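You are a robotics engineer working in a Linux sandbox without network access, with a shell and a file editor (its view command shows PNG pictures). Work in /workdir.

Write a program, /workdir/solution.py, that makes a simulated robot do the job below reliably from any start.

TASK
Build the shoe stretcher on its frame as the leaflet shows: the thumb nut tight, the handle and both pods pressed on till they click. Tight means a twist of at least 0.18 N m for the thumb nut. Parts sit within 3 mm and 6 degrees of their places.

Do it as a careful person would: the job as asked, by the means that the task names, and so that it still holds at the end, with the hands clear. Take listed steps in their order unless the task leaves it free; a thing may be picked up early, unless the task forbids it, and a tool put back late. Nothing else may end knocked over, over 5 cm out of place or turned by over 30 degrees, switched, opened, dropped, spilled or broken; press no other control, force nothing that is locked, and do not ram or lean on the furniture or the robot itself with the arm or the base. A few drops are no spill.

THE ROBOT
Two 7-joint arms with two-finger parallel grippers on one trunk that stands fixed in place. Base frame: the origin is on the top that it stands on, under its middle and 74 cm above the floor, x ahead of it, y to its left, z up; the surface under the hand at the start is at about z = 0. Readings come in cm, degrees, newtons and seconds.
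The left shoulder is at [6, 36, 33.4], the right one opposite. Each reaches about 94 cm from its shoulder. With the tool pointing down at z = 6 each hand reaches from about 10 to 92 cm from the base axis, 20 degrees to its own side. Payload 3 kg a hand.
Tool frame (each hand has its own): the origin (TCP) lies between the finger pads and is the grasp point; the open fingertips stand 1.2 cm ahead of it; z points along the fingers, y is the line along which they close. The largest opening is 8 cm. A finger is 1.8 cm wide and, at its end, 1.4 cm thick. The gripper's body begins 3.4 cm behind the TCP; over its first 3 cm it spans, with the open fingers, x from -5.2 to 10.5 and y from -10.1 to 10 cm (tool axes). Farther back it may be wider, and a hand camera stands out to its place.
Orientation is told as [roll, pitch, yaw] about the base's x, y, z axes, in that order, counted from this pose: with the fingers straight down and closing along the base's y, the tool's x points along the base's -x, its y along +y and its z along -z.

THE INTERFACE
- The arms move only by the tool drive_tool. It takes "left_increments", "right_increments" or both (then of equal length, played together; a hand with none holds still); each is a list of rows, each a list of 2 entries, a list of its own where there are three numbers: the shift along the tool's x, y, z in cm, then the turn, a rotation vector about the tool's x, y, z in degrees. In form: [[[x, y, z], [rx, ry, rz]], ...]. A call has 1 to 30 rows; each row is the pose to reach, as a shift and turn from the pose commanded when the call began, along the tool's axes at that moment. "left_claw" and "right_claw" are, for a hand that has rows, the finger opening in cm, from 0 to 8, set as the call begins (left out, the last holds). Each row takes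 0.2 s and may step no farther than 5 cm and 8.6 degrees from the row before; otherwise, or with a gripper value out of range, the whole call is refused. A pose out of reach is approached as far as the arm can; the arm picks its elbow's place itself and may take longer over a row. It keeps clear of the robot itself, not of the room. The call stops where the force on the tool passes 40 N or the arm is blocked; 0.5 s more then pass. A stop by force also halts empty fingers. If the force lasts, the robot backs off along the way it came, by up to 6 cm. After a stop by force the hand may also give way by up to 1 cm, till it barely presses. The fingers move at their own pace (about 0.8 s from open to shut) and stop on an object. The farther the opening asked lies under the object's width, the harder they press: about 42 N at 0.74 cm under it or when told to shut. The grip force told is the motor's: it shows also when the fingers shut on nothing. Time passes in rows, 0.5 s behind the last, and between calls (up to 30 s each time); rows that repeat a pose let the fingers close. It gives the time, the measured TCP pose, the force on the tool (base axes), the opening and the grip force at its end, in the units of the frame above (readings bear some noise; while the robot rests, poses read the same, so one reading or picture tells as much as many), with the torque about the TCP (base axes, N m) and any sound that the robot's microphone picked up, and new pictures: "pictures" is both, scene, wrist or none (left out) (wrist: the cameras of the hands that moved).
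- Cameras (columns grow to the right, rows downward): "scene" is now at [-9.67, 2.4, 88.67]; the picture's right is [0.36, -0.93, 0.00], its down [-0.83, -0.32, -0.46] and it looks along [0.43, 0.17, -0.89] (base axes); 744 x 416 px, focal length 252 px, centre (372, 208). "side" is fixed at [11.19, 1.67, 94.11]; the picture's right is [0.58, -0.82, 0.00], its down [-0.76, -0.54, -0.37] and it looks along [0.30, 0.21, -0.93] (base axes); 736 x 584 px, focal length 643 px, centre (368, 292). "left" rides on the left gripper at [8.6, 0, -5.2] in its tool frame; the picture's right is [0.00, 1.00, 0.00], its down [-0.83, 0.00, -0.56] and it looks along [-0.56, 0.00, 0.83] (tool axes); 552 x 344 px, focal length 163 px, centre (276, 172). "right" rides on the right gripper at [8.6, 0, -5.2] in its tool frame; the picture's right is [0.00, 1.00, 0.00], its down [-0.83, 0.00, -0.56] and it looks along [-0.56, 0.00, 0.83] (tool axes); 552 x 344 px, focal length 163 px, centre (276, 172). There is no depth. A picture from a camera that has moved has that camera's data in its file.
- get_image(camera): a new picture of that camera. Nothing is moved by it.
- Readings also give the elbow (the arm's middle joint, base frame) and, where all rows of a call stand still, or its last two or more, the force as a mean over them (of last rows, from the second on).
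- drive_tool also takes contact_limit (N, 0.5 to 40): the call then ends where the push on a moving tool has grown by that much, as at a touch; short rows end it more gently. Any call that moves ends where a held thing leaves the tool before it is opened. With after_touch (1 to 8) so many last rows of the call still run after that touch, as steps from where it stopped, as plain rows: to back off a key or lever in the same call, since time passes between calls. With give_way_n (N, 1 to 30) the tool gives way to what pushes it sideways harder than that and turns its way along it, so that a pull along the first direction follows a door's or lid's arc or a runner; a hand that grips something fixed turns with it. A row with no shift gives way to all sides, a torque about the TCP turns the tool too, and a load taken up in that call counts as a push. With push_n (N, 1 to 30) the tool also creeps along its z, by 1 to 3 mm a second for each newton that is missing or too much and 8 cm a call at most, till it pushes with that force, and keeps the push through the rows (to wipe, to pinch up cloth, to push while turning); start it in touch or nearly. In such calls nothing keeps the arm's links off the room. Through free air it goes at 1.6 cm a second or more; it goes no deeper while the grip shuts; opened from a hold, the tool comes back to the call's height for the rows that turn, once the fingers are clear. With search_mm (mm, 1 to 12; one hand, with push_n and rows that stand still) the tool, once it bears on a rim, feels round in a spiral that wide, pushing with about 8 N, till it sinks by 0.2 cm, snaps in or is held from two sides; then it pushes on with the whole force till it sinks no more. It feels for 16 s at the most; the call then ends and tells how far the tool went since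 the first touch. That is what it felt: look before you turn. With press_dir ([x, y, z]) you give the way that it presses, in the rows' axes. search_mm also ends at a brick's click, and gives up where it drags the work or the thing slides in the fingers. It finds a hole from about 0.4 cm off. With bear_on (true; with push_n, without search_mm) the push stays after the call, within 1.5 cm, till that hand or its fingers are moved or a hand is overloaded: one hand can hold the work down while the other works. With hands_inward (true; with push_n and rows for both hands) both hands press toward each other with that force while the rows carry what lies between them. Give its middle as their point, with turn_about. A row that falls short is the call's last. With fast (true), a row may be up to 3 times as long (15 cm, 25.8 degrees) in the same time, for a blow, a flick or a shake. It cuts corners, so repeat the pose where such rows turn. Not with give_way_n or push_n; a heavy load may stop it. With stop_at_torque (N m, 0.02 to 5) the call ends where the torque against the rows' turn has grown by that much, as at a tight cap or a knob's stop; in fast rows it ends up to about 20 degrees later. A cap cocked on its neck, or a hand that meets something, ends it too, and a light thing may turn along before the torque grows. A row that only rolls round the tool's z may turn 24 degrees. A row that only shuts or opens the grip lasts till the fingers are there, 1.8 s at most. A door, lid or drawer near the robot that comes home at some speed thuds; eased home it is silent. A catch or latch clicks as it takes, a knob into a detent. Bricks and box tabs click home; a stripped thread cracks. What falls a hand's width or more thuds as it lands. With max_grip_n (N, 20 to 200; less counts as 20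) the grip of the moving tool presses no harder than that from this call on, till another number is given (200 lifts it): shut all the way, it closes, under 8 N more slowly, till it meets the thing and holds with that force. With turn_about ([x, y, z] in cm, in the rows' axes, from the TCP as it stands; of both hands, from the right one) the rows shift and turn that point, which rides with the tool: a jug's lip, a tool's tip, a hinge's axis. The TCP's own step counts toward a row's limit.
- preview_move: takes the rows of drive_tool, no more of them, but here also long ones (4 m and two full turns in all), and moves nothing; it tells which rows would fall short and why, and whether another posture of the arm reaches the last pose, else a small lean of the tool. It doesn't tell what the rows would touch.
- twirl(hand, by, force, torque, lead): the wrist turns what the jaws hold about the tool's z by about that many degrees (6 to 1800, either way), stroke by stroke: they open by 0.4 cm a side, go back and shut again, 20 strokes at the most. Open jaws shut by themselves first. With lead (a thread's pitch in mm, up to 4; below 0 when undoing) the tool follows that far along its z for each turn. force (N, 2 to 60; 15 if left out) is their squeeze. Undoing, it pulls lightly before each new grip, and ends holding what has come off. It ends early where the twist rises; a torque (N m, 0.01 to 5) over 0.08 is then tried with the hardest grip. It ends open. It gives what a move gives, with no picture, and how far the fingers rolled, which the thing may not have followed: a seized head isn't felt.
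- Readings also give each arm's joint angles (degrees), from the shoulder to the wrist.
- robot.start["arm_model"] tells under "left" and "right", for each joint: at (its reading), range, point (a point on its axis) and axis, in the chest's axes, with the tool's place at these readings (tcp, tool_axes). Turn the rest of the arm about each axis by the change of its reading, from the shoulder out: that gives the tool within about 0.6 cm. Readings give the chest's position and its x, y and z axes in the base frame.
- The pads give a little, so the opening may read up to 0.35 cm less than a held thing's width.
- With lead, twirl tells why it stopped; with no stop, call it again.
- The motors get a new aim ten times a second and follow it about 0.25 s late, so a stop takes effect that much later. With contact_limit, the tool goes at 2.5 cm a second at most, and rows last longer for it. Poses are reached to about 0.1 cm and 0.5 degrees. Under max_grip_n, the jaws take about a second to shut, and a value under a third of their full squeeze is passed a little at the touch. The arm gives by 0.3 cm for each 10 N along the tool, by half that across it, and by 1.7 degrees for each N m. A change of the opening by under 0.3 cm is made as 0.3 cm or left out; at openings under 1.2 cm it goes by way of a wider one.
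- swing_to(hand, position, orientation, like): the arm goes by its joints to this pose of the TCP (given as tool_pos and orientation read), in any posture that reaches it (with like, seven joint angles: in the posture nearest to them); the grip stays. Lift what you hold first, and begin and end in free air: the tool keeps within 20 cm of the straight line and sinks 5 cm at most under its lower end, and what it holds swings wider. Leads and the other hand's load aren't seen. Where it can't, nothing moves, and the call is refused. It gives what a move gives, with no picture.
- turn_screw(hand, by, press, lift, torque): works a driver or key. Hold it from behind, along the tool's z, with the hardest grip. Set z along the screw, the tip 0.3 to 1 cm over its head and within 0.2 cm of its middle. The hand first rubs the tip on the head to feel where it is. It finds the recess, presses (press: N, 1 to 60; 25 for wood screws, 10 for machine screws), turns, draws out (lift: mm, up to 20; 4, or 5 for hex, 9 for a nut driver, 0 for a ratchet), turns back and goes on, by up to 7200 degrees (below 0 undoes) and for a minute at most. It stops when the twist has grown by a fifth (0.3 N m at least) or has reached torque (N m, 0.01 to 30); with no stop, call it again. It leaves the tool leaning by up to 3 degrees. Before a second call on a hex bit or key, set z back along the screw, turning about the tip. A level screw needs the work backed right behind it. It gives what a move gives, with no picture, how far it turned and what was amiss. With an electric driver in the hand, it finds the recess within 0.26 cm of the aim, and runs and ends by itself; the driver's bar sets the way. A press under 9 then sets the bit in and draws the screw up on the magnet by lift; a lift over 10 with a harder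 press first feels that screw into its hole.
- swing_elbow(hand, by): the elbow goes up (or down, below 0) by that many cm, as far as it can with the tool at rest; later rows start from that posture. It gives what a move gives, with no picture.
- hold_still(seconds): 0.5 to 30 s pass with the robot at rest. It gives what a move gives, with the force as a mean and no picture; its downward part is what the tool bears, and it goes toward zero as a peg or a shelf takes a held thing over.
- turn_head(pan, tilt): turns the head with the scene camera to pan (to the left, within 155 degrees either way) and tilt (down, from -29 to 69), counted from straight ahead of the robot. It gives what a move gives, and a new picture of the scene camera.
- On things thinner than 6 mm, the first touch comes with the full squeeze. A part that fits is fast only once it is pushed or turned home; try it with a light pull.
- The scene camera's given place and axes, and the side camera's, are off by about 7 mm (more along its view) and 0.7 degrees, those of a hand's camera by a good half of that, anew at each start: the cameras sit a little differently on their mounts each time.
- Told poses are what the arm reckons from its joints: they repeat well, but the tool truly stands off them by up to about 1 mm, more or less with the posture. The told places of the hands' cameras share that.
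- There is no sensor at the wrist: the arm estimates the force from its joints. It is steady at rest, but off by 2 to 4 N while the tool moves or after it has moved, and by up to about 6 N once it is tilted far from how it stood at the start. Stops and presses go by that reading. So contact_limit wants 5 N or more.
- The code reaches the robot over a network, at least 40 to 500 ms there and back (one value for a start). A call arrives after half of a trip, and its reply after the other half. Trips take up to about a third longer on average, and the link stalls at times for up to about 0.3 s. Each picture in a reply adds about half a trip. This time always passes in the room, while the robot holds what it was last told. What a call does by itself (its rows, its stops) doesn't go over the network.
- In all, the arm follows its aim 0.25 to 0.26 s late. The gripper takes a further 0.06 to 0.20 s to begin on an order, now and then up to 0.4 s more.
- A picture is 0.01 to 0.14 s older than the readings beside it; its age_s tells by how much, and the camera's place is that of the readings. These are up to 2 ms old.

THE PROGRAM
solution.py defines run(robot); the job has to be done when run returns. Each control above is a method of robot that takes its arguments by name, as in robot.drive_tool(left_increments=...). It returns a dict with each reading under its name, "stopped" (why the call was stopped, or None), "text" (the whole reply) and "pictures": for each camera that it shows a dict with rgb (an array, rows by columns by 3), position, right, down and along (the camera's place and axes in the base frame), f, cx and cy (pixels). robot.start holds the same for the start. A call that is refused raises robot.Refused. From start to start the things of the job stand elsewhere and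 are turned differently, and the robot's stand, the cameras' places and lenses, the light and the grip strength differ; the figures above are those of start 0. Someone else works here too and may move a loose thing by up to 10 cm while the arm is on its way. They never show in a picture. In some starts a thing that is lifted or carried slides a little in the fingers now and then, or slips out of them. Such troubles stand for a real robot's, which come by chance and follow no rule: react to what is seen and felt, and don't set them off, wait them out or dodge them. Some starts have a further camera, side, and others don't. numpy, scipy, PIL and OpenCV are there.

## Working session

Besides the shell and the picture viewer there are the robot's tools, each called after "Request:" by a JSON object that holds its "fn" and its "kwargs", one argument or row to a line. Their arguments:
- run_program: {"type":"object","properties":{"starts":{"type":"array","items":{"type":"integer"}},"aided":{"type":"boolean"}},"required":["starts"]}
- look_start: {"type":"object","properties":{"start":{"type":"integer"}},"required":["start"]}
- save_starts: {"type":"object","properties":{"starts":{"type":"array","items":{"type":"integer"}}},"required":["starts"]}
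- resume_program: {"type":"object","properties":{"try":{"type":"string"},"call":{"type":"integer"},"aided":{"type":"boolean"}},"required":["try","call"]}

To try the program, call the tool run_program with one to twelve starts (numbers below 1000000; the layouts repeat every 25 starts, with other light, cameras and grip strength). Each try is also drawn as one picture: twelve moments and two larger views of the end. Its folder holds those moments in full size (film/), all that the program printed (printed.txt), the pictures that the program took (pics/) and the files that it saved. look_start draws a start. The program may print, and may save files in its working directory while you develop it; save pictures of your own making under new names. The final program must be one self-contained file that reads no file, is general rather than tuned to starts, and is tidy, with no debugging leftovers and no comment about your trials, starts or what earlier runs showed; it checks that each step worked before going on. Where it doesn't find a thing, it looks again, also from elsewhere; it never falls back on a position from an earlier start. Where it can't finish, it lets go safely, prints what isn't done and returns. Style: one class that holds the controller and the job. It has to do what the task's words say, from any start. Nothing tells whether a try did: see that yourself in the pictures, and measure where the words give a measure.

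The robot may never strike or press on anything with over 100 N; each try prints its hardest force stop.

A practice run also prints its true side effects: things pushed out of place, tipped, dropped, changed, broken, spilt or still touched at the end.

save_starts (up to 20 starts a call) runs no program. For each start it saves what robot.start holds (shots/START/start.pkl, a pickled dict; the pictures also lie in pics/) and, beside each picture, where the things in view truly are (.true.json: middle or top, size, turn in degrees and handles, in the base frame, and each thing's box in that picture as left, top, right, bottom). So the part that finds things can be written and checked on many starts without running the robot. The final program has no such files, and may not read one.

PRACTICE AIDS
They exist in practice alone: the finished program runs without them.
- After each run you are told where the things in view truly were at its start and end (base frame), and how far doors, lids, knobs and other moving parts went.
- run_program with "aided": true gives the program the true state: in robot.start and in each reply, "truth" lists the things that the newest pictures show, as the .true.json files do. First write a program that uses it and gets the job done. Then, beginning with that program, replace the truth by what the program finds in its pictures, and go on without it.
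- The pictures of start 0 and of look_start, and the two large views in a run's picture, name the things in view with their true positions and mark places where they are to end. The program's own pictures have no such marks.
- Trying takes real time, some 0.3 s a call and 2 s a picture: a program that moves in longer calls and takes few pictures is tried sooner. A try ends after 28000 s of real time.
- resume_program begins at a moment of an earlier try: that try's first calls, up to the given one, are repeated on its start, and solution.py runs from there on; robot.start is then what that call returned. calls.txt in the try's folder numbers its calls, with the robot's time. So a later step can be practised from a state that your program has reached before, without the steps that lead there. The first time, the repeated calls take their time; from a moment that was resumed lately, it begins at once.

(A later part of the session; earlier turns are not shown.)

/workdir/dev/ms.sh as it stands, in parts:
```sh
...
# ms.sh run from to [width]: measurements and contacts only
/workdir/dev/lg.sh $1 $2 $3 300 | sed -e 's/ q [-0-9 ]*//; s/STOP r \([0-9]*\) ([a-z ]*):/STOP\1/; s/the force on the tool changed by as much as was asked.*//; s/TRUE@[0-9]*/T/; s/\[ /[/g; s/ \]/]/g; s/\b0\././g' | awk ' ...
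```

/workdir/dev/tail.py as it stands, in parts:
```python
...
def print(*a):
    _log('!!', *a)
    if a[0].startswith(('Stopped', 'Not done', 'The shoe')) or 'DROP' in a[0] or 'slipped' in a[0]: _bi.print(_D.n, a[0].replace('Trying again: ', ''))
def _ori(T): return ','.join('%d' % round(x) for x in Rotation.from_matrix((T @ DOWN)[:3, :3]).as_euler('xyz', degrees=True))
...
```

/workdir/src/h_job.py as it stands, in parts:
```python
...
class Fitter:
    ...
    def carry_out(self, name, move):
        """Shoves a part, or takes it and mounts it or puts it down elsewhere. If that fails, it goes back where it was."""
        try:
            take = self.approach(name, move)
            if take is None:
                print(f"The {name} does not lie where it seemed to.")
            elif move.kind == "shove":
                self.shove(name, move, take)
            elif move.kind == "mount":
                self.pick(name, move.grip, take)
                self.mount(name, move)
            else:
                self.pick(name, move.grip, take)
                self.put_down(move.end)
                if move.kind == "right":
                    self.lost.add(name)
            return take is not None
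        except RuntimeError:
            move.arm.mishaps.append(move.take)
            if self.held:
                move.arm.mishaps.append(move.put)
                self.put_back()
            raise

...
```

Request:
{"fn": "run_program", "kwargs": {
  "starts": [300,301,302,303,304,305,306,307,308,309,310,311],
  "aided": true
}}

```text
start 300: the program ran to its end; ended at 1050 s after 427 calls; force stops 0; side effects: none; picture: runs/034_start300/film.png
truly, at the start (base frame, cm): left toe half middle [47.7, -0.1, 2.2], turned -60.0 degrees; right toe half middle [25.0, -5.7, 2.2], turned -121.0 degrees; heel block middle [48.6, 41.9, 2.2], turned -63.0 degrees; cone spindle middle [25.7, 26.8, 2.6], turned 77.0 degrees; knurled wheel middle [48.7, 31.9, 3.4], turned 92.0 degrees; yoke plate middle [48.9, 25.6, 1.8], turned -88.0 degrees; thumb nut middle [42.0, 12.5, 0.7], turned -20.0 degrees; stretcher handle middle [28.7, 40.2, 2.6], turned 77.0 degrees; white bunion pod middle [42.2, 32.7, 0.8], turned -110.0 degrees; blue bunion pod middle [34.9, 31.9, 0.8], turned 176.0 degrees; green strap middle [43.5, 61.5, 0.4]; green strap end middle [33.7, 61.6, 0.6], turned -90.0 degrees; green strap end middle [53.3, 61.6, 0.6], turned -90.0 degrees; red strap middle [43.5, 67.6, 0.4]; red strap end middle [35.6, 67.6, 0.6], turned -90.0 degrees; red strap end middle [51.4, 67.6, 0.6], turned -90.0 degrees
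truly, at the end (base frame, cm): left toe half middle [38.7, 8.3, 3.6], turned -90.0 degrees; right toe half middle [34.1, 8.4, 3.6], turned -90.0 degrees; heel block middle [36.4, 22.0, 3.6], turned -90.0 degrees; cone spindle middle [36.4, 21.1, 3.8], turned 180.0 degrees; knurled wheel middle [36.4, 26.9, 3.7], turned 0.0 degrees; yoke plate middle [36.5, 11.6, 5.9], turned -90.0 degrees; thumb nut middle [36.4, 10.5, 6.8], turned -83.0 degrees; stretcher handle middle [36.4, 30.3, 3.8], turned 94.0 degrees; white bunion pod middle [38.9, 7.3, 4.3], turned -79.0 degrees; blue bunion pod middle [33.9, 6.4, 4.0], turned -69.0 degrees; stretcher frame middle [36.4, 14.7, 4.0], turned -90.0 degrees; fittings board middle [49.0, 21.9, 1.0], turned -88.0 degrees; pale lift middle [36.3, -18.0, 0.4], turned -95.0 degrees; dark lift middle [27.5, -17.9, 0.4], turned -83.0 degrees; spindle rest middle [26.5, 30.3, 1.2], turned -103.0 degrees; leaflet middle [64.6, 17.0, 13.3], turned -90.0 degrees
427 The shoe stretcher is built.

start 301: the program ran to its end; ended at 778 s after 297 calls; force stops 0; side effects: none; picture: runs/034_start301/film.png
truly, at the start (base frame, cm): left toe half middle [46.1, 3.6, 2.2], turned -88.0 degrees; right toe half middle [23.9, 3.3, 2.2], turned -97.0 degrees; heel block middle [38.8, 43.5, 2.2], turned -154.0 degrees; cone spindle middle [27.8, 25.8, 2.6], turned 88.0 degrees; knurled wheel middle [49.8, 35.5, 3.4], turned 148.0 degrees; yoke plate middle [49.9, 29.2, 1.8], turned -89.0 degrees; thumb nut middle [46.7, 15.4, 1.1], turned 96.0 degrees; stretcher handle middle [28.3, 39.5, 2.6], turned 88.0 degrees; white bunion pod middle [29.6, 9.7, 0.8], turned -5.0 degrees; blue bunion pod middle [36.8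, -6.9, 0.8], turned 134.0 degrees; leaflet middle [64.6, 17.0, 13.3], turned -90.0 degrees; stretcher frame middle [36.5, 14.8, 4.0], turned -90.0 degrees; rubber top piece middle [45.0, -18.0, 0.4], turned -80.0 degrees; wing nut middle [52.3, -20.2, 1.2], turned -90.0 degrees; fittings board middle [50.0, 25.5, 1.0], turned -89.0 degrees; green strap middle [43.5, 61.5, 0.4]
truly, at the end (base frame, cm): left toe half middle [38.8, 8.2, 3.6], turned -90.0 degrees; right toe half middle [34.2, 8.2, 3.6], turned -90.0 degrees; heel block middle [36.5, 22.0, 3.6], turned -90.0 degrees; cone spindle middle [36.5, 21.0, 3.8], turned 180.0 degrees; knurled wheel middle [36.5, 26.9, 3.7], turned 0.0 degrees; yoke plate middle [36.5, 11.5, 5.9], turned -90.0 degrees; thumb nut middle [36.5, 10.5, 6.8], turned 10.0 degrees; stretcher handle middle [36.5, 30.3, 3.8], turned 179.0 degrees; white bunion pod middle [39.0, 7.3, 4.3], turned -58.0 degrees; blue bunion pod middle [34.0, 6.3, 4.0], turned -129.0 degrees; stretcher frame middle [36.5, 14.7, 4.0], turned -90.0 degrees; spindle rest middle [27.9, 29.3, 1.2], turned -92.0 degrees; pale lift middle [36.3, -18.0, 0.4], turned -95.0 degrees; dark lift middle [27.5, -17.9, 0.4], turned -83.0 degrees; fittings board middle [50.0, 25.5, 1.0], turned -89.0 degrees; leaflet middle [64.6, 17.0, 13.3], turned -90.0 degrees
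297 The shoe stretcher is built.

start 302: the program ran to its end; ended at 833 s after 346 calls; force stops 0; side effects: none; picture: runs/034_start302/film.png
truly, at the start (base frame, cm): left toe half middle [44.9, -10.6, 2.2], turned -79.0 degrees; right toe half middle [21.5, -8.0, 2.2], turned -98.0 degrees; heel block middle [48.1, 39.9, 2.2], turned 6.0 degrees; cone spindle middle [24.2, 20.3, 2.6], turned 87.0 degrees; knurled wheel middle [45.2, 29.8, 3.4], turned 97.0 degrees; yoke plate middle [45.9, 23.5, 1.8], turned -83.0 degrees; thumb nut middle [28.9, 1.7, 0.7], turned -125.0 degrees; stretcher handle middle [24.8, 34.0, 2.6], turned 87.0 degrees; white bunion pod middle [27.6, 20.5, 0.8], turned -11.0 degrees; blue bunion pod middle [31.3, -8.0, 0.8], turned 84.0 degrees; green strap end middle [53.3, 56.6, 0.6], turned -90.0 degrees; green strap middle [43.5, 56.5, 0.4]; leaflet middle [64.6, 12.0, 13.3], turned -90.0 degrees; red strap end middle [51.4, 62.6, 0.6], turned -90.0 degrees; red strap middle [43.5, 62.6, 0.4]; green strap end middle [33.7, 56.6, 0.6], turned -90.0 degrees
truly, at the end (base frame, cm): left toe half middle [38.8, 3.3, 3.6], turned -90.0 degrees; right toe half middle [34.2, 3.3, 3.6], turned -90.0 degrees; heel block middle [36.4, 17.0, 3.6], turned -90.0 degrees; cone spindle middle [36.4, 16.1, 3.8], turned 180.0 degrees; knurled wheel middle [36.4, 21.9, 3.7], turned -180.0 degrees; yoke plate middle [36.5, 6.6, 5.9], turned -90.0 degrees; thumb nut middle [36.4, 5.5, 6.8], turned 180.0 degrees; stretcher handle middle [36.4, 25.3, 3.8], turned 1.0 degrees; white bunion pod middle [39.0, 2.3, 4.3], turned -43.0 degrees; blue bunion pod middle [34.0, 1.3, 4.0], turned -161.0 degrees; stretcher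 frame middle [36.4, 9.7, 4.0], turned -90.0 degrees; fittings board middle [46.4, 19.9, 1.0], turned -83.0 degrees; pale lift middle [36.3, -23.0, 0.4], turned -95.0 degrees; dark lift middle [27.5, -22.9, 0.4], turned -83.0 degrees; spindle rest middle [24.4, 24.0, 1.2], turned -93.0 degrees; leaflet middle [64.6, 12.0, 13.3], turned -90.0 degrees
346 The shoe stretcher is built.

start 303: the program ran to its end; ended at 806 s after 297 calls; force stops 0; side effects: none; picture: runs/034_start303/film.png
truly, at the start (base frame, cm): left toe half middle [52.3, -4.1, 2.2], turned -90.0 degrees; right toe half middle [23.6, -4.7, 2.2], turned -85.0 degrees; heel block middle [40.3, 37.7, 2.2], turned 172.0 degrees; cone spindle middle [28.0, 24.7, 2.6], turned 88.0 degrees; knurled wheel middle [47.0, 28.8, 3.4], turned 94.0 degrees; yoke plate middle [47.5, 22.5, 1.8], turned -86.0 degrees; thumb nut middle [11.3, 18.3, 0.7], turned -21.0 degrees; stretcher handle middle [28.6, 38.5, 2.6], turned 88.0 degrees; white bunion pod middle [15.5, 10.6, 0.8], turned -41.0 degrees; blue bunion pod middle [40.4, -9.7, 0.8], turned -120.0 degrees; leaflet middle [64.6, 12.0, 13.3], turned -90.0 degrees; green strap middle [43.5, 56.5, 0.4]; green strap end middle [53.3, 56.6, 0.6], turned -90.0 degrees; green strap end middle [33.7, 56.6, 0.6], turned -90.0 degrees; red strap middle [43.5, 62.6, 0.4]; red strap end middle [51.4, 62.6, 0.6], turned -90.0 degrees
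truly, at the end (base frame, cm): left toe half middle [38.9, 3.4, 3.6], turned -90.0 degrees; right toe half middle [34.3, 3.3, 3.6], turned -90.0 degrees; heel block middle [36.5, 17.0, 3.6], turned -89.0 degrees; cone spindle middle [36.4, 16.1, 3.8], turned -180.0 degrees; knurled wheel middle [36.4, 22.1, 3.7], turned -180.0 degrees; yoke plate middle [36.5, 6.6, 5.9], turned -89.0 degrees; thumb nut middle [36.5, 5.6, 6.8], turned -140.0 degrees; stretcher handle middle [36.3, 25.4, 3.8], turned 179.0 degrees; white bunion pod middle [39.1, 2.4, 4.3], turned -69.0 degrees; blue bunion pod middle [34.1, 1.4, 4.0], turned -149.0 degrees; stretcher frame middle [36.5, 9.7, 4.0], turned -90.0 degrees; fittings board middle [47.8, 18.8, 1.0], turned -86.0 degrees; pale lift middle [36.4, -23.0, 0.4], turned -95.0 degrees; dark lift middle [27.5, -22.9, 0.4], turned -83.0 degrees; leaflet middle [64.6, 12.0, 13.3], turned -90.0 degrees; rubber top piece middle [45.0, -23.0, 0.4], turned -80.0 degrees
297 The shoe stretcher is built.

start 304: the program ran to its end; ended at 766 s after 330 calls; force stops 0; side effects: none; picture: runs/034_start304/film.png
truly, at the start (base frame, cm): left toe half middle [49.2, -9.4, 2.2], turned -109.0 degrees; right toe half middle [19.3, -1.5, 2.2], turned -88.0 degrees; heel block middle [45.6, 40.7, 2.2], turned -85.0 degrees; cone spindle middle [18.8, 18.5, 2.6], turned 78.0 degrees; knurled wheel middle [44.6, 27.8, 3.4], turned 91.0 degrees; yoke plate middle [44.7, 21.5, 1.8], turned -89.0 degrees; thumb nut middle [30.9, 30.0, 0.7], turned 9.0 degrees; stretcher handle middle [21.6, 32.0, 2.6], turned 78.0 degrees; white bunion pod middle [26.6, 0.0, 0.8], turned -89.0 degrees; blue bunion pod middle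 [30.3, 6.4, 0.8], turned 149.0 degrees; leaflet middle [64.6, 12.0, 13.3], turned -90.0 degrees; green strap end middle [53.3, 56.6, 0.6], turned -90.0 degrees; green strap middle [43.5, 56.5, 0.4]; stretcher frame middle [36.5, 9.8, 4.0], turned -90.0 degrees; red strap end middle [51.4, 62.6, 0.6], turned -90.0 degrees; red strap middle [43.5, 62.6, 0.4]
truly, at the end (base frame, cm): left toe half middle [38.7, 3.3, 3.6], turned -90.0 degrees; right toe half middle [34.2, 3.4, 3.6], turned -90.0 degrees; heel block middle [36.5, 17.0, 3.6], turned -90.0 degrees; cone spindle middle [36.5, 16.1, 3.8], turned 1.0 degrees; knurled wheel middle [36.4, 21.9, 3.7], turned 1.0 degrees; yoke plate middle [36.5, 6.6, 5.9], turned -90.0 degrees; thumb nut middle [36.5, 5.5, 6.8], turned -6.0 degrees; stretcher handle middle [36.4, 25.3, 3.8], turned -180.0 degrees; white bunion pod middle [38.9, 2.3, 4.3], turned -70.0 degrees; blue bunion pod middle [34.0, 1.4, 4.0], turned -142.0 degrees; stretcher frame middle [36.5, 9.7, 4.0], turned -90.0 degrees; fittings board middle [44.7, 17.8, 1.0], turned -89.0 degrees; pale lift middle [36.3, -23.0, 0.4], turned -95.0 degrees; dark lift middle [27.5, -22.9, 0.4], turned -83.0 degrees; spindle rest middle [19.5, 22.0, 1.2], turned -102.0 degrees; leaflet middle [64.6, 12.0, 13.3], turned -90.0 degrees
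330 The shoe stretcher is built.

start 305: the program ran to its end; ended at 810 s after 342 calls; force stops 1, the hardest at 40 N; side effects: none; picture: runs/034_start305/film.png
truly, at the start (base frame, cm): left toe half middle [48.7, -7.5, 2.2], turned -88.0 degrees; right toe half middle [15.6, 1.5, 2.2], turned -119.0 degrees; heel block middle [43.3, 42.3, 2.2], turned -8.0 degrees; cone spindle middle [28.3, 19.6, 2.6], turned 89.0 degrees; knurled wheel middle [45.4, 27.7, 3.4], turned 85.0 degrees; yoke plate middle [44.9, 21.3, 1.8], turned -94.0 degrees; thumb nut middle [45.4, 34.7, 0.7], turned 178.0 degrees; stretcher handle middle [28.7, 33.3, 2.6], turned 89.0 degrees; white bunion pod middle [50.4, 14.3, 0.8], turned 58.0 degrees; blue bunion pod middle [36.3, 31.7, 0.8], turned 5.0 degrees; leaflet middle [64.6, 12.0, 13.3], turned -90.0 degrees; green strap middle [43.5, 56.5, 0.4]; green strap end middle [53.3, 56.6, 0.6], turned -90.0 degrees; green strap end middle [33.7, 56.6, 0.6], turned -90.0 degrees; red strap middle [43.5, 62.6, 0.4]; red strap end middle [51.4, 62.6, 0.6], turned -90.0 degrees
truly, at the end (base frame, cm): left toe half middle [38.8, 3.3, 3.6], turned -90.0 degrees; right toe half middle [34.3, 3.3, 3.6], turned -90.0 degrees; heel block middle [36.6, 17.0, 3.6], turned -89.0 degrees; cone spindle middle [36.6, 16.1, 3.8], turned 1.0 degrees; knurled wheel middle [36.5, 22.0, 3.7], turned 2.0 degrees; yoke plate middle [36.6, 6.6, 5.9], turned -90.0 degrees; thumb nut middle [36.6, 5.5, 6.8], turned -174.0 degrees; stretcher handle middle [36.5, 25.3, 3.8], turned 178.0 degrees; white bunion pod middle [39.0, 2.3, 4.3], turned 51.0 degrees; blue bunion pod middle [34.1, 1.3, 4.0], turned -22.0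 degrees; stretcher frame middle [36.6, 9.7, 4.0], turned -90.0 degrees; fittings board middle [44.7, 17.7, 1.0], turned -94.0 degrees; spindle rest middle [28.4, 23.1, 1.2], turned -91.0 degrees; pale lift middle [36.4, -23.0, 0.4], turned -95.0 degrees; dark lift middle [27.5, -22.9, 0.4], turned -83.0 degrees; leaflet middle [64.6, 12.0, 13.3], turned -90.0 degrees
147 the heel slipped out of the fingers.
342 The shoe stretcher is built.

start 306: the program ran to its end; ended at 697 s after 296 calls; force stops 1, the hardest at 67 N; side effects: none; picture: runs/034_start306/film.png
truly, at the start (base frame, cm): left toe half middle [45.6, 10.9, 2.2], turned -88.0 degrees; right toe half middle [26.7, 11.2, 2.2], turned -75.0 degrees; heel block middle [48.3, 55.7, 2.2], turned 108.0 degrees; cone spindle middle [21.9, 36.4, 2.6], turned 113.0 degrees; knurled wheel middle [44.9, 47.7, 3.4], turned 90.0 degrees; yoke plate middle [45.0, 41.4, 1.8], turned -90.0 degrees; thumb nut middle [36.3, 50.1, 0.7], turned -173.0 degrees; stretcher handle middle [16.6, 49.0, 2.6], turned 113.0 degrees; white bunion pod middle [34.7, 59.5, 0.8], turned -65.0 degrees; blue bunion pod middle [38.8, 14.4, 0.8], turned -28.0 degrees; leaflet middle [64.6, 32.0, 13.3], turned -90.0 degrees; wing nut middle [52.3, -5.2, 1.2], turned -90.0 degrees; rubber top piece middle [45.0, -3.0, 0.4], turned -80.0 degrees; fittings board middle [45.0, 37.7, 1.0], turned -90.0 degrees; spindle rest middle [20.5, 39.7, 1.2], turned -67.0 degrees; stretcher frame middle [36.5, 29.8, 4.0], turned -90.0 degrees
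truly, at the end (base frame, cm): left toe half middle [38.8, 23.4, 3.6], turned -90.0 degrees; right toe half middle [34.2, 23.4, 3.6], turned -90.0 degrees; heel block middle [36.5, 37.1, 3.6], turned -90.0 degrees; cone spindle middle [36.5, 36.1, 3.8], turned 1.0 degrees; knurled wheel middle [36.4, 42.0, 3.7], turned 1.0 degrees; yoke plate middle [36.5, 26.7, 5.9], turned -90.0 degrees; thumb nut middle [36.5, 25.6, 6.8], turned 94.0 degrees; stretcher handle middle [36.4, 45.4, 3.8], turned 172.0 degrees; white bunion pod middle [39.0, 22.4, 4.3], turned -62.0 degrees; blue bunion pod middle [34.1, 21.5, 4.0], turned -161.0 degrees; stretcher frame middle [36.5, 29.8, 4.0], turned -90.0 degrees; fittings board middle [45.0, 37.7, 1.0], turned -90.0 degrees; spindle rest middle [20.6, 39.7, 1.2], turned -67.0 degrees; pale lift middle [36.3, -3.0, 0.4], turned -95.0 degrees; dark lift middle [27.5, -2.9, 0.4], turned -83.0 degrees; leaflet middle [64.6, 32.0, 13.3], turned -90.0 degrees
296 The shoe stretcher is built.

start 307: the program ran to its end; ended at 996 s after 429 calls; force stops 0; side effects: none; picture: runs/034_start307/film.png
truly, at the start (base frame, cm): left toe half middle [50.4, -1.3, 2.2], turned -91.0 degrees; right toe half middle [23.3, 5.4, 2.2], turned -117.0 degrees; heel block middle [28.1, 50.8, 2.2], turned -106.0 degrees; cone spindle middle [23.5, 28.6, 2.6], turned 112.0 degrees; knurled wheel middle [45.0, 33.0, 3.4], turned 92.0 degrees; yoke plate middle [45.2, 26.6, 1.8], turned -88.0 degrees; thumb nut middle [49.3, 45.3, 0.7], turned 173.0 degrees; stretcher handle middle [18.4, 41.3, 2.6], turned 112.0 degrees; white bunion pod middle [47.1, 39.1, 0.8], turned -102.0 degrees; blue bunion pod middle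 [22.1, 15.6, 0.8], turned -62.0 degrees; leaflet middle [64.6, 22.0, 13.3], turned -90.0 degrees; wing nut middle [52.3, -15.1, 1.2], turned -90.0 degrees; rubber top piece middle [45.0, -13.0, 0.4], turned -80.0 degrees; green strap middle [43.5, 66.5, 0.4]; green strap end middle [53.3, 66.6, 0.6], turned -90.0 degrees; pale lift middle [36.4, -13.0, 0.4], turned -95.0 degrees
truly, at the end (base frame, cm): left toe half middle [38.7, 13.3, 3.6], turned -90.0 degrees; right toe half middle [34.2, 13.3, 3.6], turned -90.0 degrees; heel block middle [36.4, 27.0, 3.6], turned -90.0 degrees; cone spindle middle [36.4, 26.1, 3.8], turned 1.0 degrees; knurled wheel middle [36.4, 32.0, 3.7], turned 1.0 degrees; yoke plate middle [36.4, 16.6, 5.9], turned -91.0 degrees; thumb nut middle [36.4, 15.6, 6.8], turned 113.0 degrees; stretcher handle middle [36.4, 35.4, 3.8], turned -180.0 degrees; white bunion pod middle [38.9, 12.4, 4.3], turned -63.0 degrees; blue bunion pod middle [34.0, 11.4, 4.0], turned -132.0 degrees; stretcher frame middle [36.4, 19.7, 4.0], turned -90.0 degrees; fittings board middle [45.0, 23.3, 1.0], turned -90.0 degrees; spindle rest middle [22.2, 31.9, 1.2], turned -68.0 degrees; pale lift middle [36.4, -13.0, 0.4], turned -95.0 degrees; dark lift middle [27.5, -12.9, 0.4], turned -83.0 degrees; leaflet middle [64.6, 22.0, 13.3], turned -90.0 degrees
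53 the left half slipped out of the fingers.
212 the heel slipped out of the fingers.
429 The shoe stretcher is built.

start 308: the program ran to its end; ended at 1319 s after 374 calls; force stops 0; side effects: none; picture: runs/034_start308/film.png
truly, at the start (base frame, cm): left toe half middle [50.5, -8.2, 2.2], turned -88.0 degrees; right toe half middle [27.5, -9.5, 2.2], turned -121.0 degrees; heel block middle [34.4, 32.2, 2.2], turned -42.0 degrees; cone spindle middle [18.5, 16.8, 2.6], turned 73.0 degrees; knurled wheel middle [48.5, 28.4, 3.4], turned 94.0 degrees; yoke plate middle [48.9, 22.1, 1.8], turned -86.0 degrees; thumb nut middle [41.9, 31.4, 0.7], turned -110.0 degrees; stretcher handle middle [22.5, 30.0, 2.6], turned 73.0 degrees; white bunion pod middle [42.9, 36.3, 0.8], turned 123.0 degrees; blue bunion pod middle [41.6, -5.5, 0.8], turned -86.0 degrees; leaflet middle [64.6, 12.0, 13.3], turned -90.0 degrees; green strap end middle [53.3, 56.6, 0.6], turned -90.0 degrees; green strap middle [43.5, 56.5, 0.4]; red strap end middle [51.4, 62.6, 0.6], turned -90.0 degrees; red strap middle [43.5, 62.6, 0.4]; green strap end middle [33.7, 56.6, 0.6], turned -90.0 degrees
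truly, at the end (base frame, cm): left toe half middle [38.7, 3.3, 3.6], turned -90.0 degrees; right toe half middle [34.2, 3.3, 3.6], turned -90.0 degrees; heel block middle [36.4, 17.0, 3.6], turned -90.0 degrees; cone spindle middle [36.4, 16.1, 3.8], turned -180.0 degrees; knurled wheel middle [36.4, 21.9, 3.7], turned 1.0 degrees; yoke plate middle [36.5, 6.6, 5.9], turned -90.0 degrees; thumb nut middle [36.4, 5.5, 6.8], turned 166.0 degrees; stretcher handle middle [36.4, 25.3, 3.8], turned 180.0 degrees; white bunion pod middle [38.9, 2.3, 4.3], turned -44.0 degrees; blue bunion pod middle [34.0, 1.3, 4.0], turned -140.0 degrees; stretcher frame middle [36.4, 9.7, 4.0], turned -90.0 degrees; fittings board middle [49.2, 18.4, 1.0], turned -86.0 degrees; spindle rest middle [19.5, 20.2, 1.2], turned -107.0 degrees; pale lift middle [36.4, -23.0, 0.4], turned -95.0 degrees; dark lift middle [27.5, -22.9, 0.4], turned -83.0 degrees; leaflet middle [64.6, 12.0, 13.3], turned -90.0 degrees
374 The shoe stretcher is built.

start 309: the program ran to its end; ended at 700 s after 301 calls; force stops 0; side effects: none; picture: runs/034_start309/film.png
truly, at the start (base frame, cm): left toe half middle [44.4, -8.6, 2.2], turned -75.0 degrees; right toe half middle [25.7, -10.9, 2.2], turned -111.0 degrees; heel block middle [10.2, 10.8, 2.2], turned -41.0 degrees; cone spindle middle [26.6, 19.9, 2.6], turned 82.0 degrees; knurled wheel middle [47.5, 29.1, 3.4], turned 97.0 degrees; yoke plate middle [48.2, 22.8, 1.8], turned -83.0 degrees; thumb nut middle [47.0, 2.7, 0.7], turned 126.0 degrees; stretcher handle middle [28.5, 33.5, 2.6], turned 82.0 degrees; white bunion pod middle [13.1, 0.7, 0.8], turned -123.0 degrees; blue bunion pod middle [50.0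, 35.7, 0.8], turned 9.0 degrees; rubber top piece middle [45.0, -23.0, 0.4], turned -80.0 degrees; wing nut middle [52.3, -25.2, 1.2], turned -90.0 degrees; pale lift middle [36.3, -23.0, 0.4], turned -95.0 degrees; leaflet middle [64.6, 12.0, 13.3], turned -90.0 degrees; stretcher frame middle [36.5, 9.8, 4.0], turned -90.0 degrees; dark lift middle [27.5, -22.9, 0.4], turned -83.0 degrees
truly, at the end (base frame, cm): left toe half middle [38.7, 3.3, 3.6], turned -90.0 degrees; right toe half middle [34.2, 3.3, 3.6], turned -91.0 degrees; heel block middle [36.5, 16.9, 3.6], turned -90.0 degrees; cone spindle middle [36.5, 16.0, 3.8], turned 0.0 degrees; knurled wheel middle [36.6, 21.8, 3.7], turned 0.0 degrees; yoke plate middle [36.5, 6.6, 5.9], turned -90.0 degrees; thumb nut middle [36.5, 5.5, 6.8], turned 68.0 degrees; stretcher handle middle [36.7, 25.3, 3.8], turned 0.0 degrees; white bunion pod middle [38.9, 2.3, 4.3], turned -62.0 degrees; blue bunion pod middle [34.0, 1.4, 4.0], turned -139.0 degrees; stretcher frame middle [36.5, 9.7, 4.0], turned -90.0 degrees; fittings board middle [48.7, 19.1, 1.0], turned -83.0 degrees; spindle rest middle [27.2, 23.4, 1.2], turned -98.0 degrees; pale lift middle [36.3, -23.0, 0.4], turned -95.0 degrees; dark lift middle [27.5, -22.9, 0.4], turned -83.0 degrees; leaflet middle [64.6, 12.0, 13.3], turned -90.0 degrees
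117 the heel slipped out of the fingers.
301 The shoe stretcher is built.

start 310: the program ran to its end; ended at 1135 s after 412 calls; force stops 0; side effects: none; picture: runs/034_start310/film.png
truly, at the start (base frame, cm): left toe half middle [49.1, -10.6, 2.2], turned -80.0 degrees; right toe half middle [25.4, -1.6, 2.2], turned -123.0 degrees; heel block middle [49.7, 37.4, 2.2], turned -163.0 degrees; cone spindle middle [20.5, 20.4, 2.6], turned 72.0 degrees; knurled wheel middle [49.6, 27.1, 3.4], turned 87.0 degrees; yoke plate middle [49.3, 20.8, 1.8], turned -93.0 degrees; thumb nut middle [38.5, 29.6, 0.7], turned -173.0 degrees; stretcher handle middle [24.8, 33.4, 2.6], turned 72.0 degrees; white bunion pod middle [31.8, 26.3, 0.8], turned 111.0 degrees; blue bunion pod middle [42.9, 22.4, 0.8], turned 123.0 degrees; leaflet middle [64.6, 12.0, 13.3], turned -90.0 degrees; fittings board middle [49.1, 17.2, 1.0], turned -93.0 degrees; green strap middle [43.5, 56.5, 0.4]; green strap end middle [33.7, 56.6, 0.6], turned -90.0 degrees; red strap middle [43.5, 62.6, 0.4]; green strap end middle [53.3, 56.6, 0.6], turned -90.0 degrees
truly, at the end (base frame, cm): left toe half middle [38.8, 3.3, 3.6], turned -90.0 degrees; right toe half middle [34.2, 3.3, 3.6], turned -90.0 degrees; heel block middle [36.4, 17.0, 3.6], turned -89.0 degrees; cone spindle middle [36.5, 16.0, 3.8], turned -180.0 degrees; knurled wheel middle [36.4, 21.9, 3.7], turned 1.0 degrees; yoke plate middle [36.5, 6.5, 5.9], turned -90.0 degrees; thumb nut middle [36.5, 5.5, 6.8], turned 160.0 degrees; stretcher handle middle [36.4, 25.3, 3.8], turned 14.0 degrees; white bunion pod middle [39.0, 2.3, 4.3], turned -60.0 degrees; blue bunion pod middle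 [34.1, 1.3, 4.0], turned -130.0 degrees; stretcher frame middle [36.5, 9.7, 4.0], turned -90.0 degrees; fittings board middle [49.0, 17.2, 1.0], turned -92.0 degrees; pale lift middle [36.4, -23.0, 0.4], turned -95.0 degrees; dark lift middle [27.5, -22.9, 0.4], turned -83.0 degrees; leaflet middle [64.6, 12.0, 13.3], turned -90.0 degrees; spindle rest middle [21.6, 23.8, 1.2], turned -108.0 degrees
179 the yoke slipped out of the fingers.
223 the yoke slipped out of the fingers.
412 The shoe stretcher is built.

start 311: the program ran to its end; ended at 1537 s after 528 calls; force stops 1, the hardest at 40 N; side effects: none; picture: runs/034_start311/film.png
truly, at the start (base frame, cm): left toe half middle [47.7, -7.0, 2.2], turned -105.0 degrees; right toe half middle [19.4, -2.2, 2.2], turned -53.0 degrees; heel block middle [31.5, 41.0, 2.2], turned -164.0 degrees; cone spindle middle [22.8, 17.9, 2.6], turned 79.0 degrees; knurled wheel middle [48.9, 31.5, 3.4], turned 85.0 degrees; yoke plate middle [48.3, 25.2, 1.8], turned -95.0 degrees; thumb nut middle [36.6, 28.7, 0.7], turned 85.0 degrees; stretcher handle middle [25.6, 31.4, 2.6], turned 79.0 degrees; white bunion pod middle [29.3, -0.7, 0.8], turned -165.0 degrees; blue bunion pod middle [43.4, 5.0, 0.8], turned 150.0 degrees; leaflet middle [64.6, 12.0, 13.3], turned -90.0 degrees; green strap middle [43.5, 56.5, 0.4]; green strap end middle [33.7, 56.6, 0.6], turned -90.0 degrees; wing nut middle [52.3, -25.2, 1.2], turned -90.0 degrees; green strap end middle [53.3, 56.6, 0.6], turned -90.0 degrees; red strap middle [43.5, 62.6, 0.4]
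truly, at the end (base frame, cm): left toe half middle [38.8, 3.3, 3.6], turned -90.0 degrees; right toe half middle [34.2, 3.3, 3.6], turned -90.0 degrees; heel block middle [36.4, 17.0, 3.6], turned -90.0 degrees; cone spindle middle [36.4, 16.1, 3.8], turned -180.0 degrees; knurled wheel middle [36.4, 22.0, 3.7], turned 1.0 degrees; yoke plate middle [36.4, 6.6, 5.9], turned -90.0 degrees; thumb nut middle [36.4, 5.5, 6.8], turned 11.0 degrees; stretcher handle middle [36.4, 25.3, 3.8], turned -180.0 degrees; white bunion pod middle [38.9, 2.3, 4.3], turned -67.0 degrees; blue bunion pod middle [34.0, 1.4, 4.0], turned -3.0 degrees; stretcher frame middle [36.4, 9.7, 4.0], turned -90.0 degrees; spindle rest middle [23.6, 21.4, 1.2], turned -101.0 degrees; pale lift middle [36.3, -23.0, 0.4], turned -95.0 degrees; dark lift middle [27.5, -22.9, 0.4], turned -83.0 degrees; fittings board middle [48.1, 22.0, 1.0], turned -94.0 degrees; leaflet middle [65.1, 12.0, 13.3], turned -89.0 degrees
48 the left half slipped out of the fingers.
528 The shoe stretcher is built.
```

View /workdir/runs/034_start309/film.png

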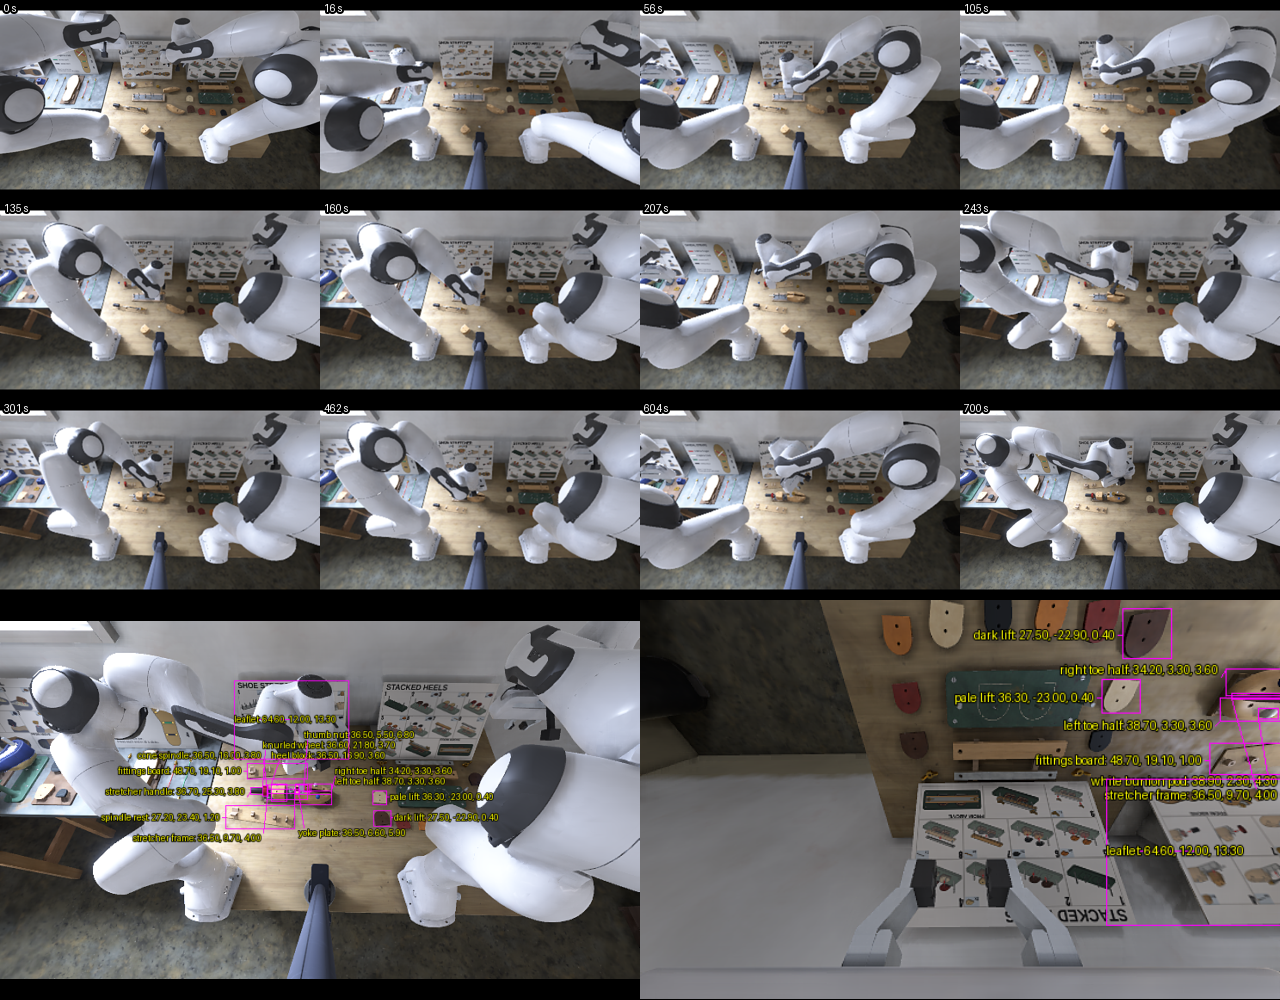

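```bash
cd /workdir; for r in runs/034_*; do echo == $r $(grep -h '!!' $r/log.txt | sed -e 's/ *[0-9]* !! /:/; s/Trying again: //; s/does not lie where it seemed to/moved/; s/slipped out of the fingers/slip/; s/The shoe.*//' | tr '\n' ' ') $(grep -h 'END' $r/log.txt); grep -h "passed its limit\|blocked\|leant" $r/log.txt | sed -e 's/ q [-0-9 ]*//' | cut -c1-200 | head -3; done; for s in 309 302 303; do grep -h "MEAS wheel\|SEAT wheel" runs/034_start$s/log.txt | tail -3 | cut -c1-220; done
```

```text
== runs/034_start300 36:The blue pod moved. 41:The blue pod moved. 133:The spindle moved. 313:The blue pod moved. 374:the blue pod would not go on. 427: 427 1050 END cpu 402
== runs/034_start301 93:The right half moved. 297: 297 778 END cpu 159
== runs/034_start302 56:The left half moved. 254:The handle moved. 346: 346 833 END cpu 233
== runs/034_start303 166:The nut moved. 271:The blue pod moved. 297: 297 805 END cpu 145
== runs/034_start304 102:no way to a pose was found. 330: 330 766 END cpu 236
 81   164   . L drive incr=20 claw=2.5 > [27.67, 9.63, 9.13] [15.0, 0.3, 174.8] F [-1.4, -1.4, 1.0] o 2.55STOP stopped in row 16 (left hand): the arm was blocked (arm near the robot's body); the comma
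== runs/034_start305 147:the heel slip. 306:The blue pod moved. 314:The blue pod moved. 342: 342 810 END cpu 216
289   681   . L drive incr=1 claw=0.0 > [36.37, 31.83, 1.38] [0.3, 9.9, 93.7] F [-0.2, -2.6, 1.0] o 2.2STOP stopped in row 1 (left hand): the force on the tool passed its limit at 40 N (the readings 
== runs/034_start306 61:The right half moved. 296: 296 697 END cpu 129
164   294   . L drive incr=3 cont=9 > [36.68, 26.58, 6.94] [1.9, 0.4, 0.7] F [0.1, -1.2, 1.2] o 3.8STOP stopped in row 3 (left hand): the force on the tool passed its limit at 67 N (the readings 
== runs/034_start307 40:The left half moved. 53:the left half slip. 212:the heel slip. 429: 429 996 END cpu 320
== runs/034_start308 198:The nut moved. 374: 374 1319 END cpu 189
== runs/034_start309 117:the heel slip. 301: 301 700 END cpu 258
== runs/034_start310 179:the yoke slip. 210:The yoke moved. 223:the yoke slip. 334:The white pod moved. 412: 412 1135 END cpu 255
== runs/034_start311 48:the left half slip. 340:The blue pod moved. 439:The blue pod moved. 441:The blue pod moved. 444:The blue pod moved. 450:The blue pod moved. 469:The blue pod moved. 485:The blue pod moved. 500:The blue pod moved. 528: 528 1537 END cpu 582
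362   946   . R drive incr=20 cont=12 > [53.48, 7.64, 2.73] [-0.4, 30.1, 179.4] F [4.2, 0.6, 1.4] o 0.0STOP stopped in row 12 (right hand): the force on the tool passed its limit at 40 N (the readin 
209   501 MEAS wheel s0.84 slid [ 0.05 -0.01 -0.05 -0.11 -0.84  0.89] miss [-0.04 -2.54  0.  ] [ 0.7 -0.   0.9] fr [-0. -0. -0.] c [36.51 24.77  3.8 ] TRUE@209 [36.5, 24.7, 3.8] -142.0 90
211   505 MEAS wheel s0.75 slid [ 0.04 -0.01 -0.04 -0.   -0.63  1.12] miss [ 0.01 -0.01 -0.06] [ 0.5 -0.   1.1] fr [ 0.02  0.   -0.  ] c [36.48 22.24  3.86] TRUE@211 [36.5, 22.1, 3.8] -142.0 90
214   508 SEAT wheel s0.86 off [-0.    0.04 -0.01] [-0.6  0.  -0.2] TRUE@214 [36.5, 22.2, 3.7] 0.0 90
231   587 MEAS wheel s0.79 slid [ 0.04  0.02 -0.03  0.34 -1.1   0.98] miss [ 0.   -2.42 -0.09] [-1.  -0.   0.7] fr [ 0.05 -0.02 -0.12] c [36.58 24.48  3.77] TRUE@231 [36.6, 24.5, 3.8] 163.0 90
233   591 MEAS wheel s0.74 slid [ 0.05  0.01 -0.03  0.36 -1.11  1.08] miss [ 0.03  0.   -0.06] [-1.1  0.   0.6] fr [ 0.06  0.01 -0.13] c [36.57 22.09  3.72] TRUE@233 [36.6, 22.1, 3.7] 162.0 90
236   594 SEAT wheel s0.89 off [ 0.01  0.01 -0.  ] [ 0.3 -0.  -0. ] TRUE@236 [36.6, 22.1, 3.7] 179.0 90
218   617 MEAS wheel s0.82 slid [ 0.01  0.02  0.01 -0.12 -0.96 -0.75] miss [-0.06 -2.44 -0.04] [-0.9  0.  -0.9] fr [ 0.04 -0.04 -0.14] c [36.68 24.44  3.69] TRUE@218 [36.7, 24.5, 3.7] 166.0 90
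220   621 MEAS wheel s0.82 slid [ 0.02  0.02  0.   -0.08 -0.95 -0.63] miss [-0.07 -0.01 -0.  ] [-1.1  0.  -1. ] fr [ 0.01 -0.05 -0.1 ] c [36.66 22.    3.7 ] TRUE@220 [36.7, 22.1, 3.7] 165.0 90
223   625 SEAT wheel s0.89 off [0.03 0.02 0.  ] [ 0.4 -0.1  0.1] TRUE@223 [36.6, 22.1, 3.7] 171.0 90
```

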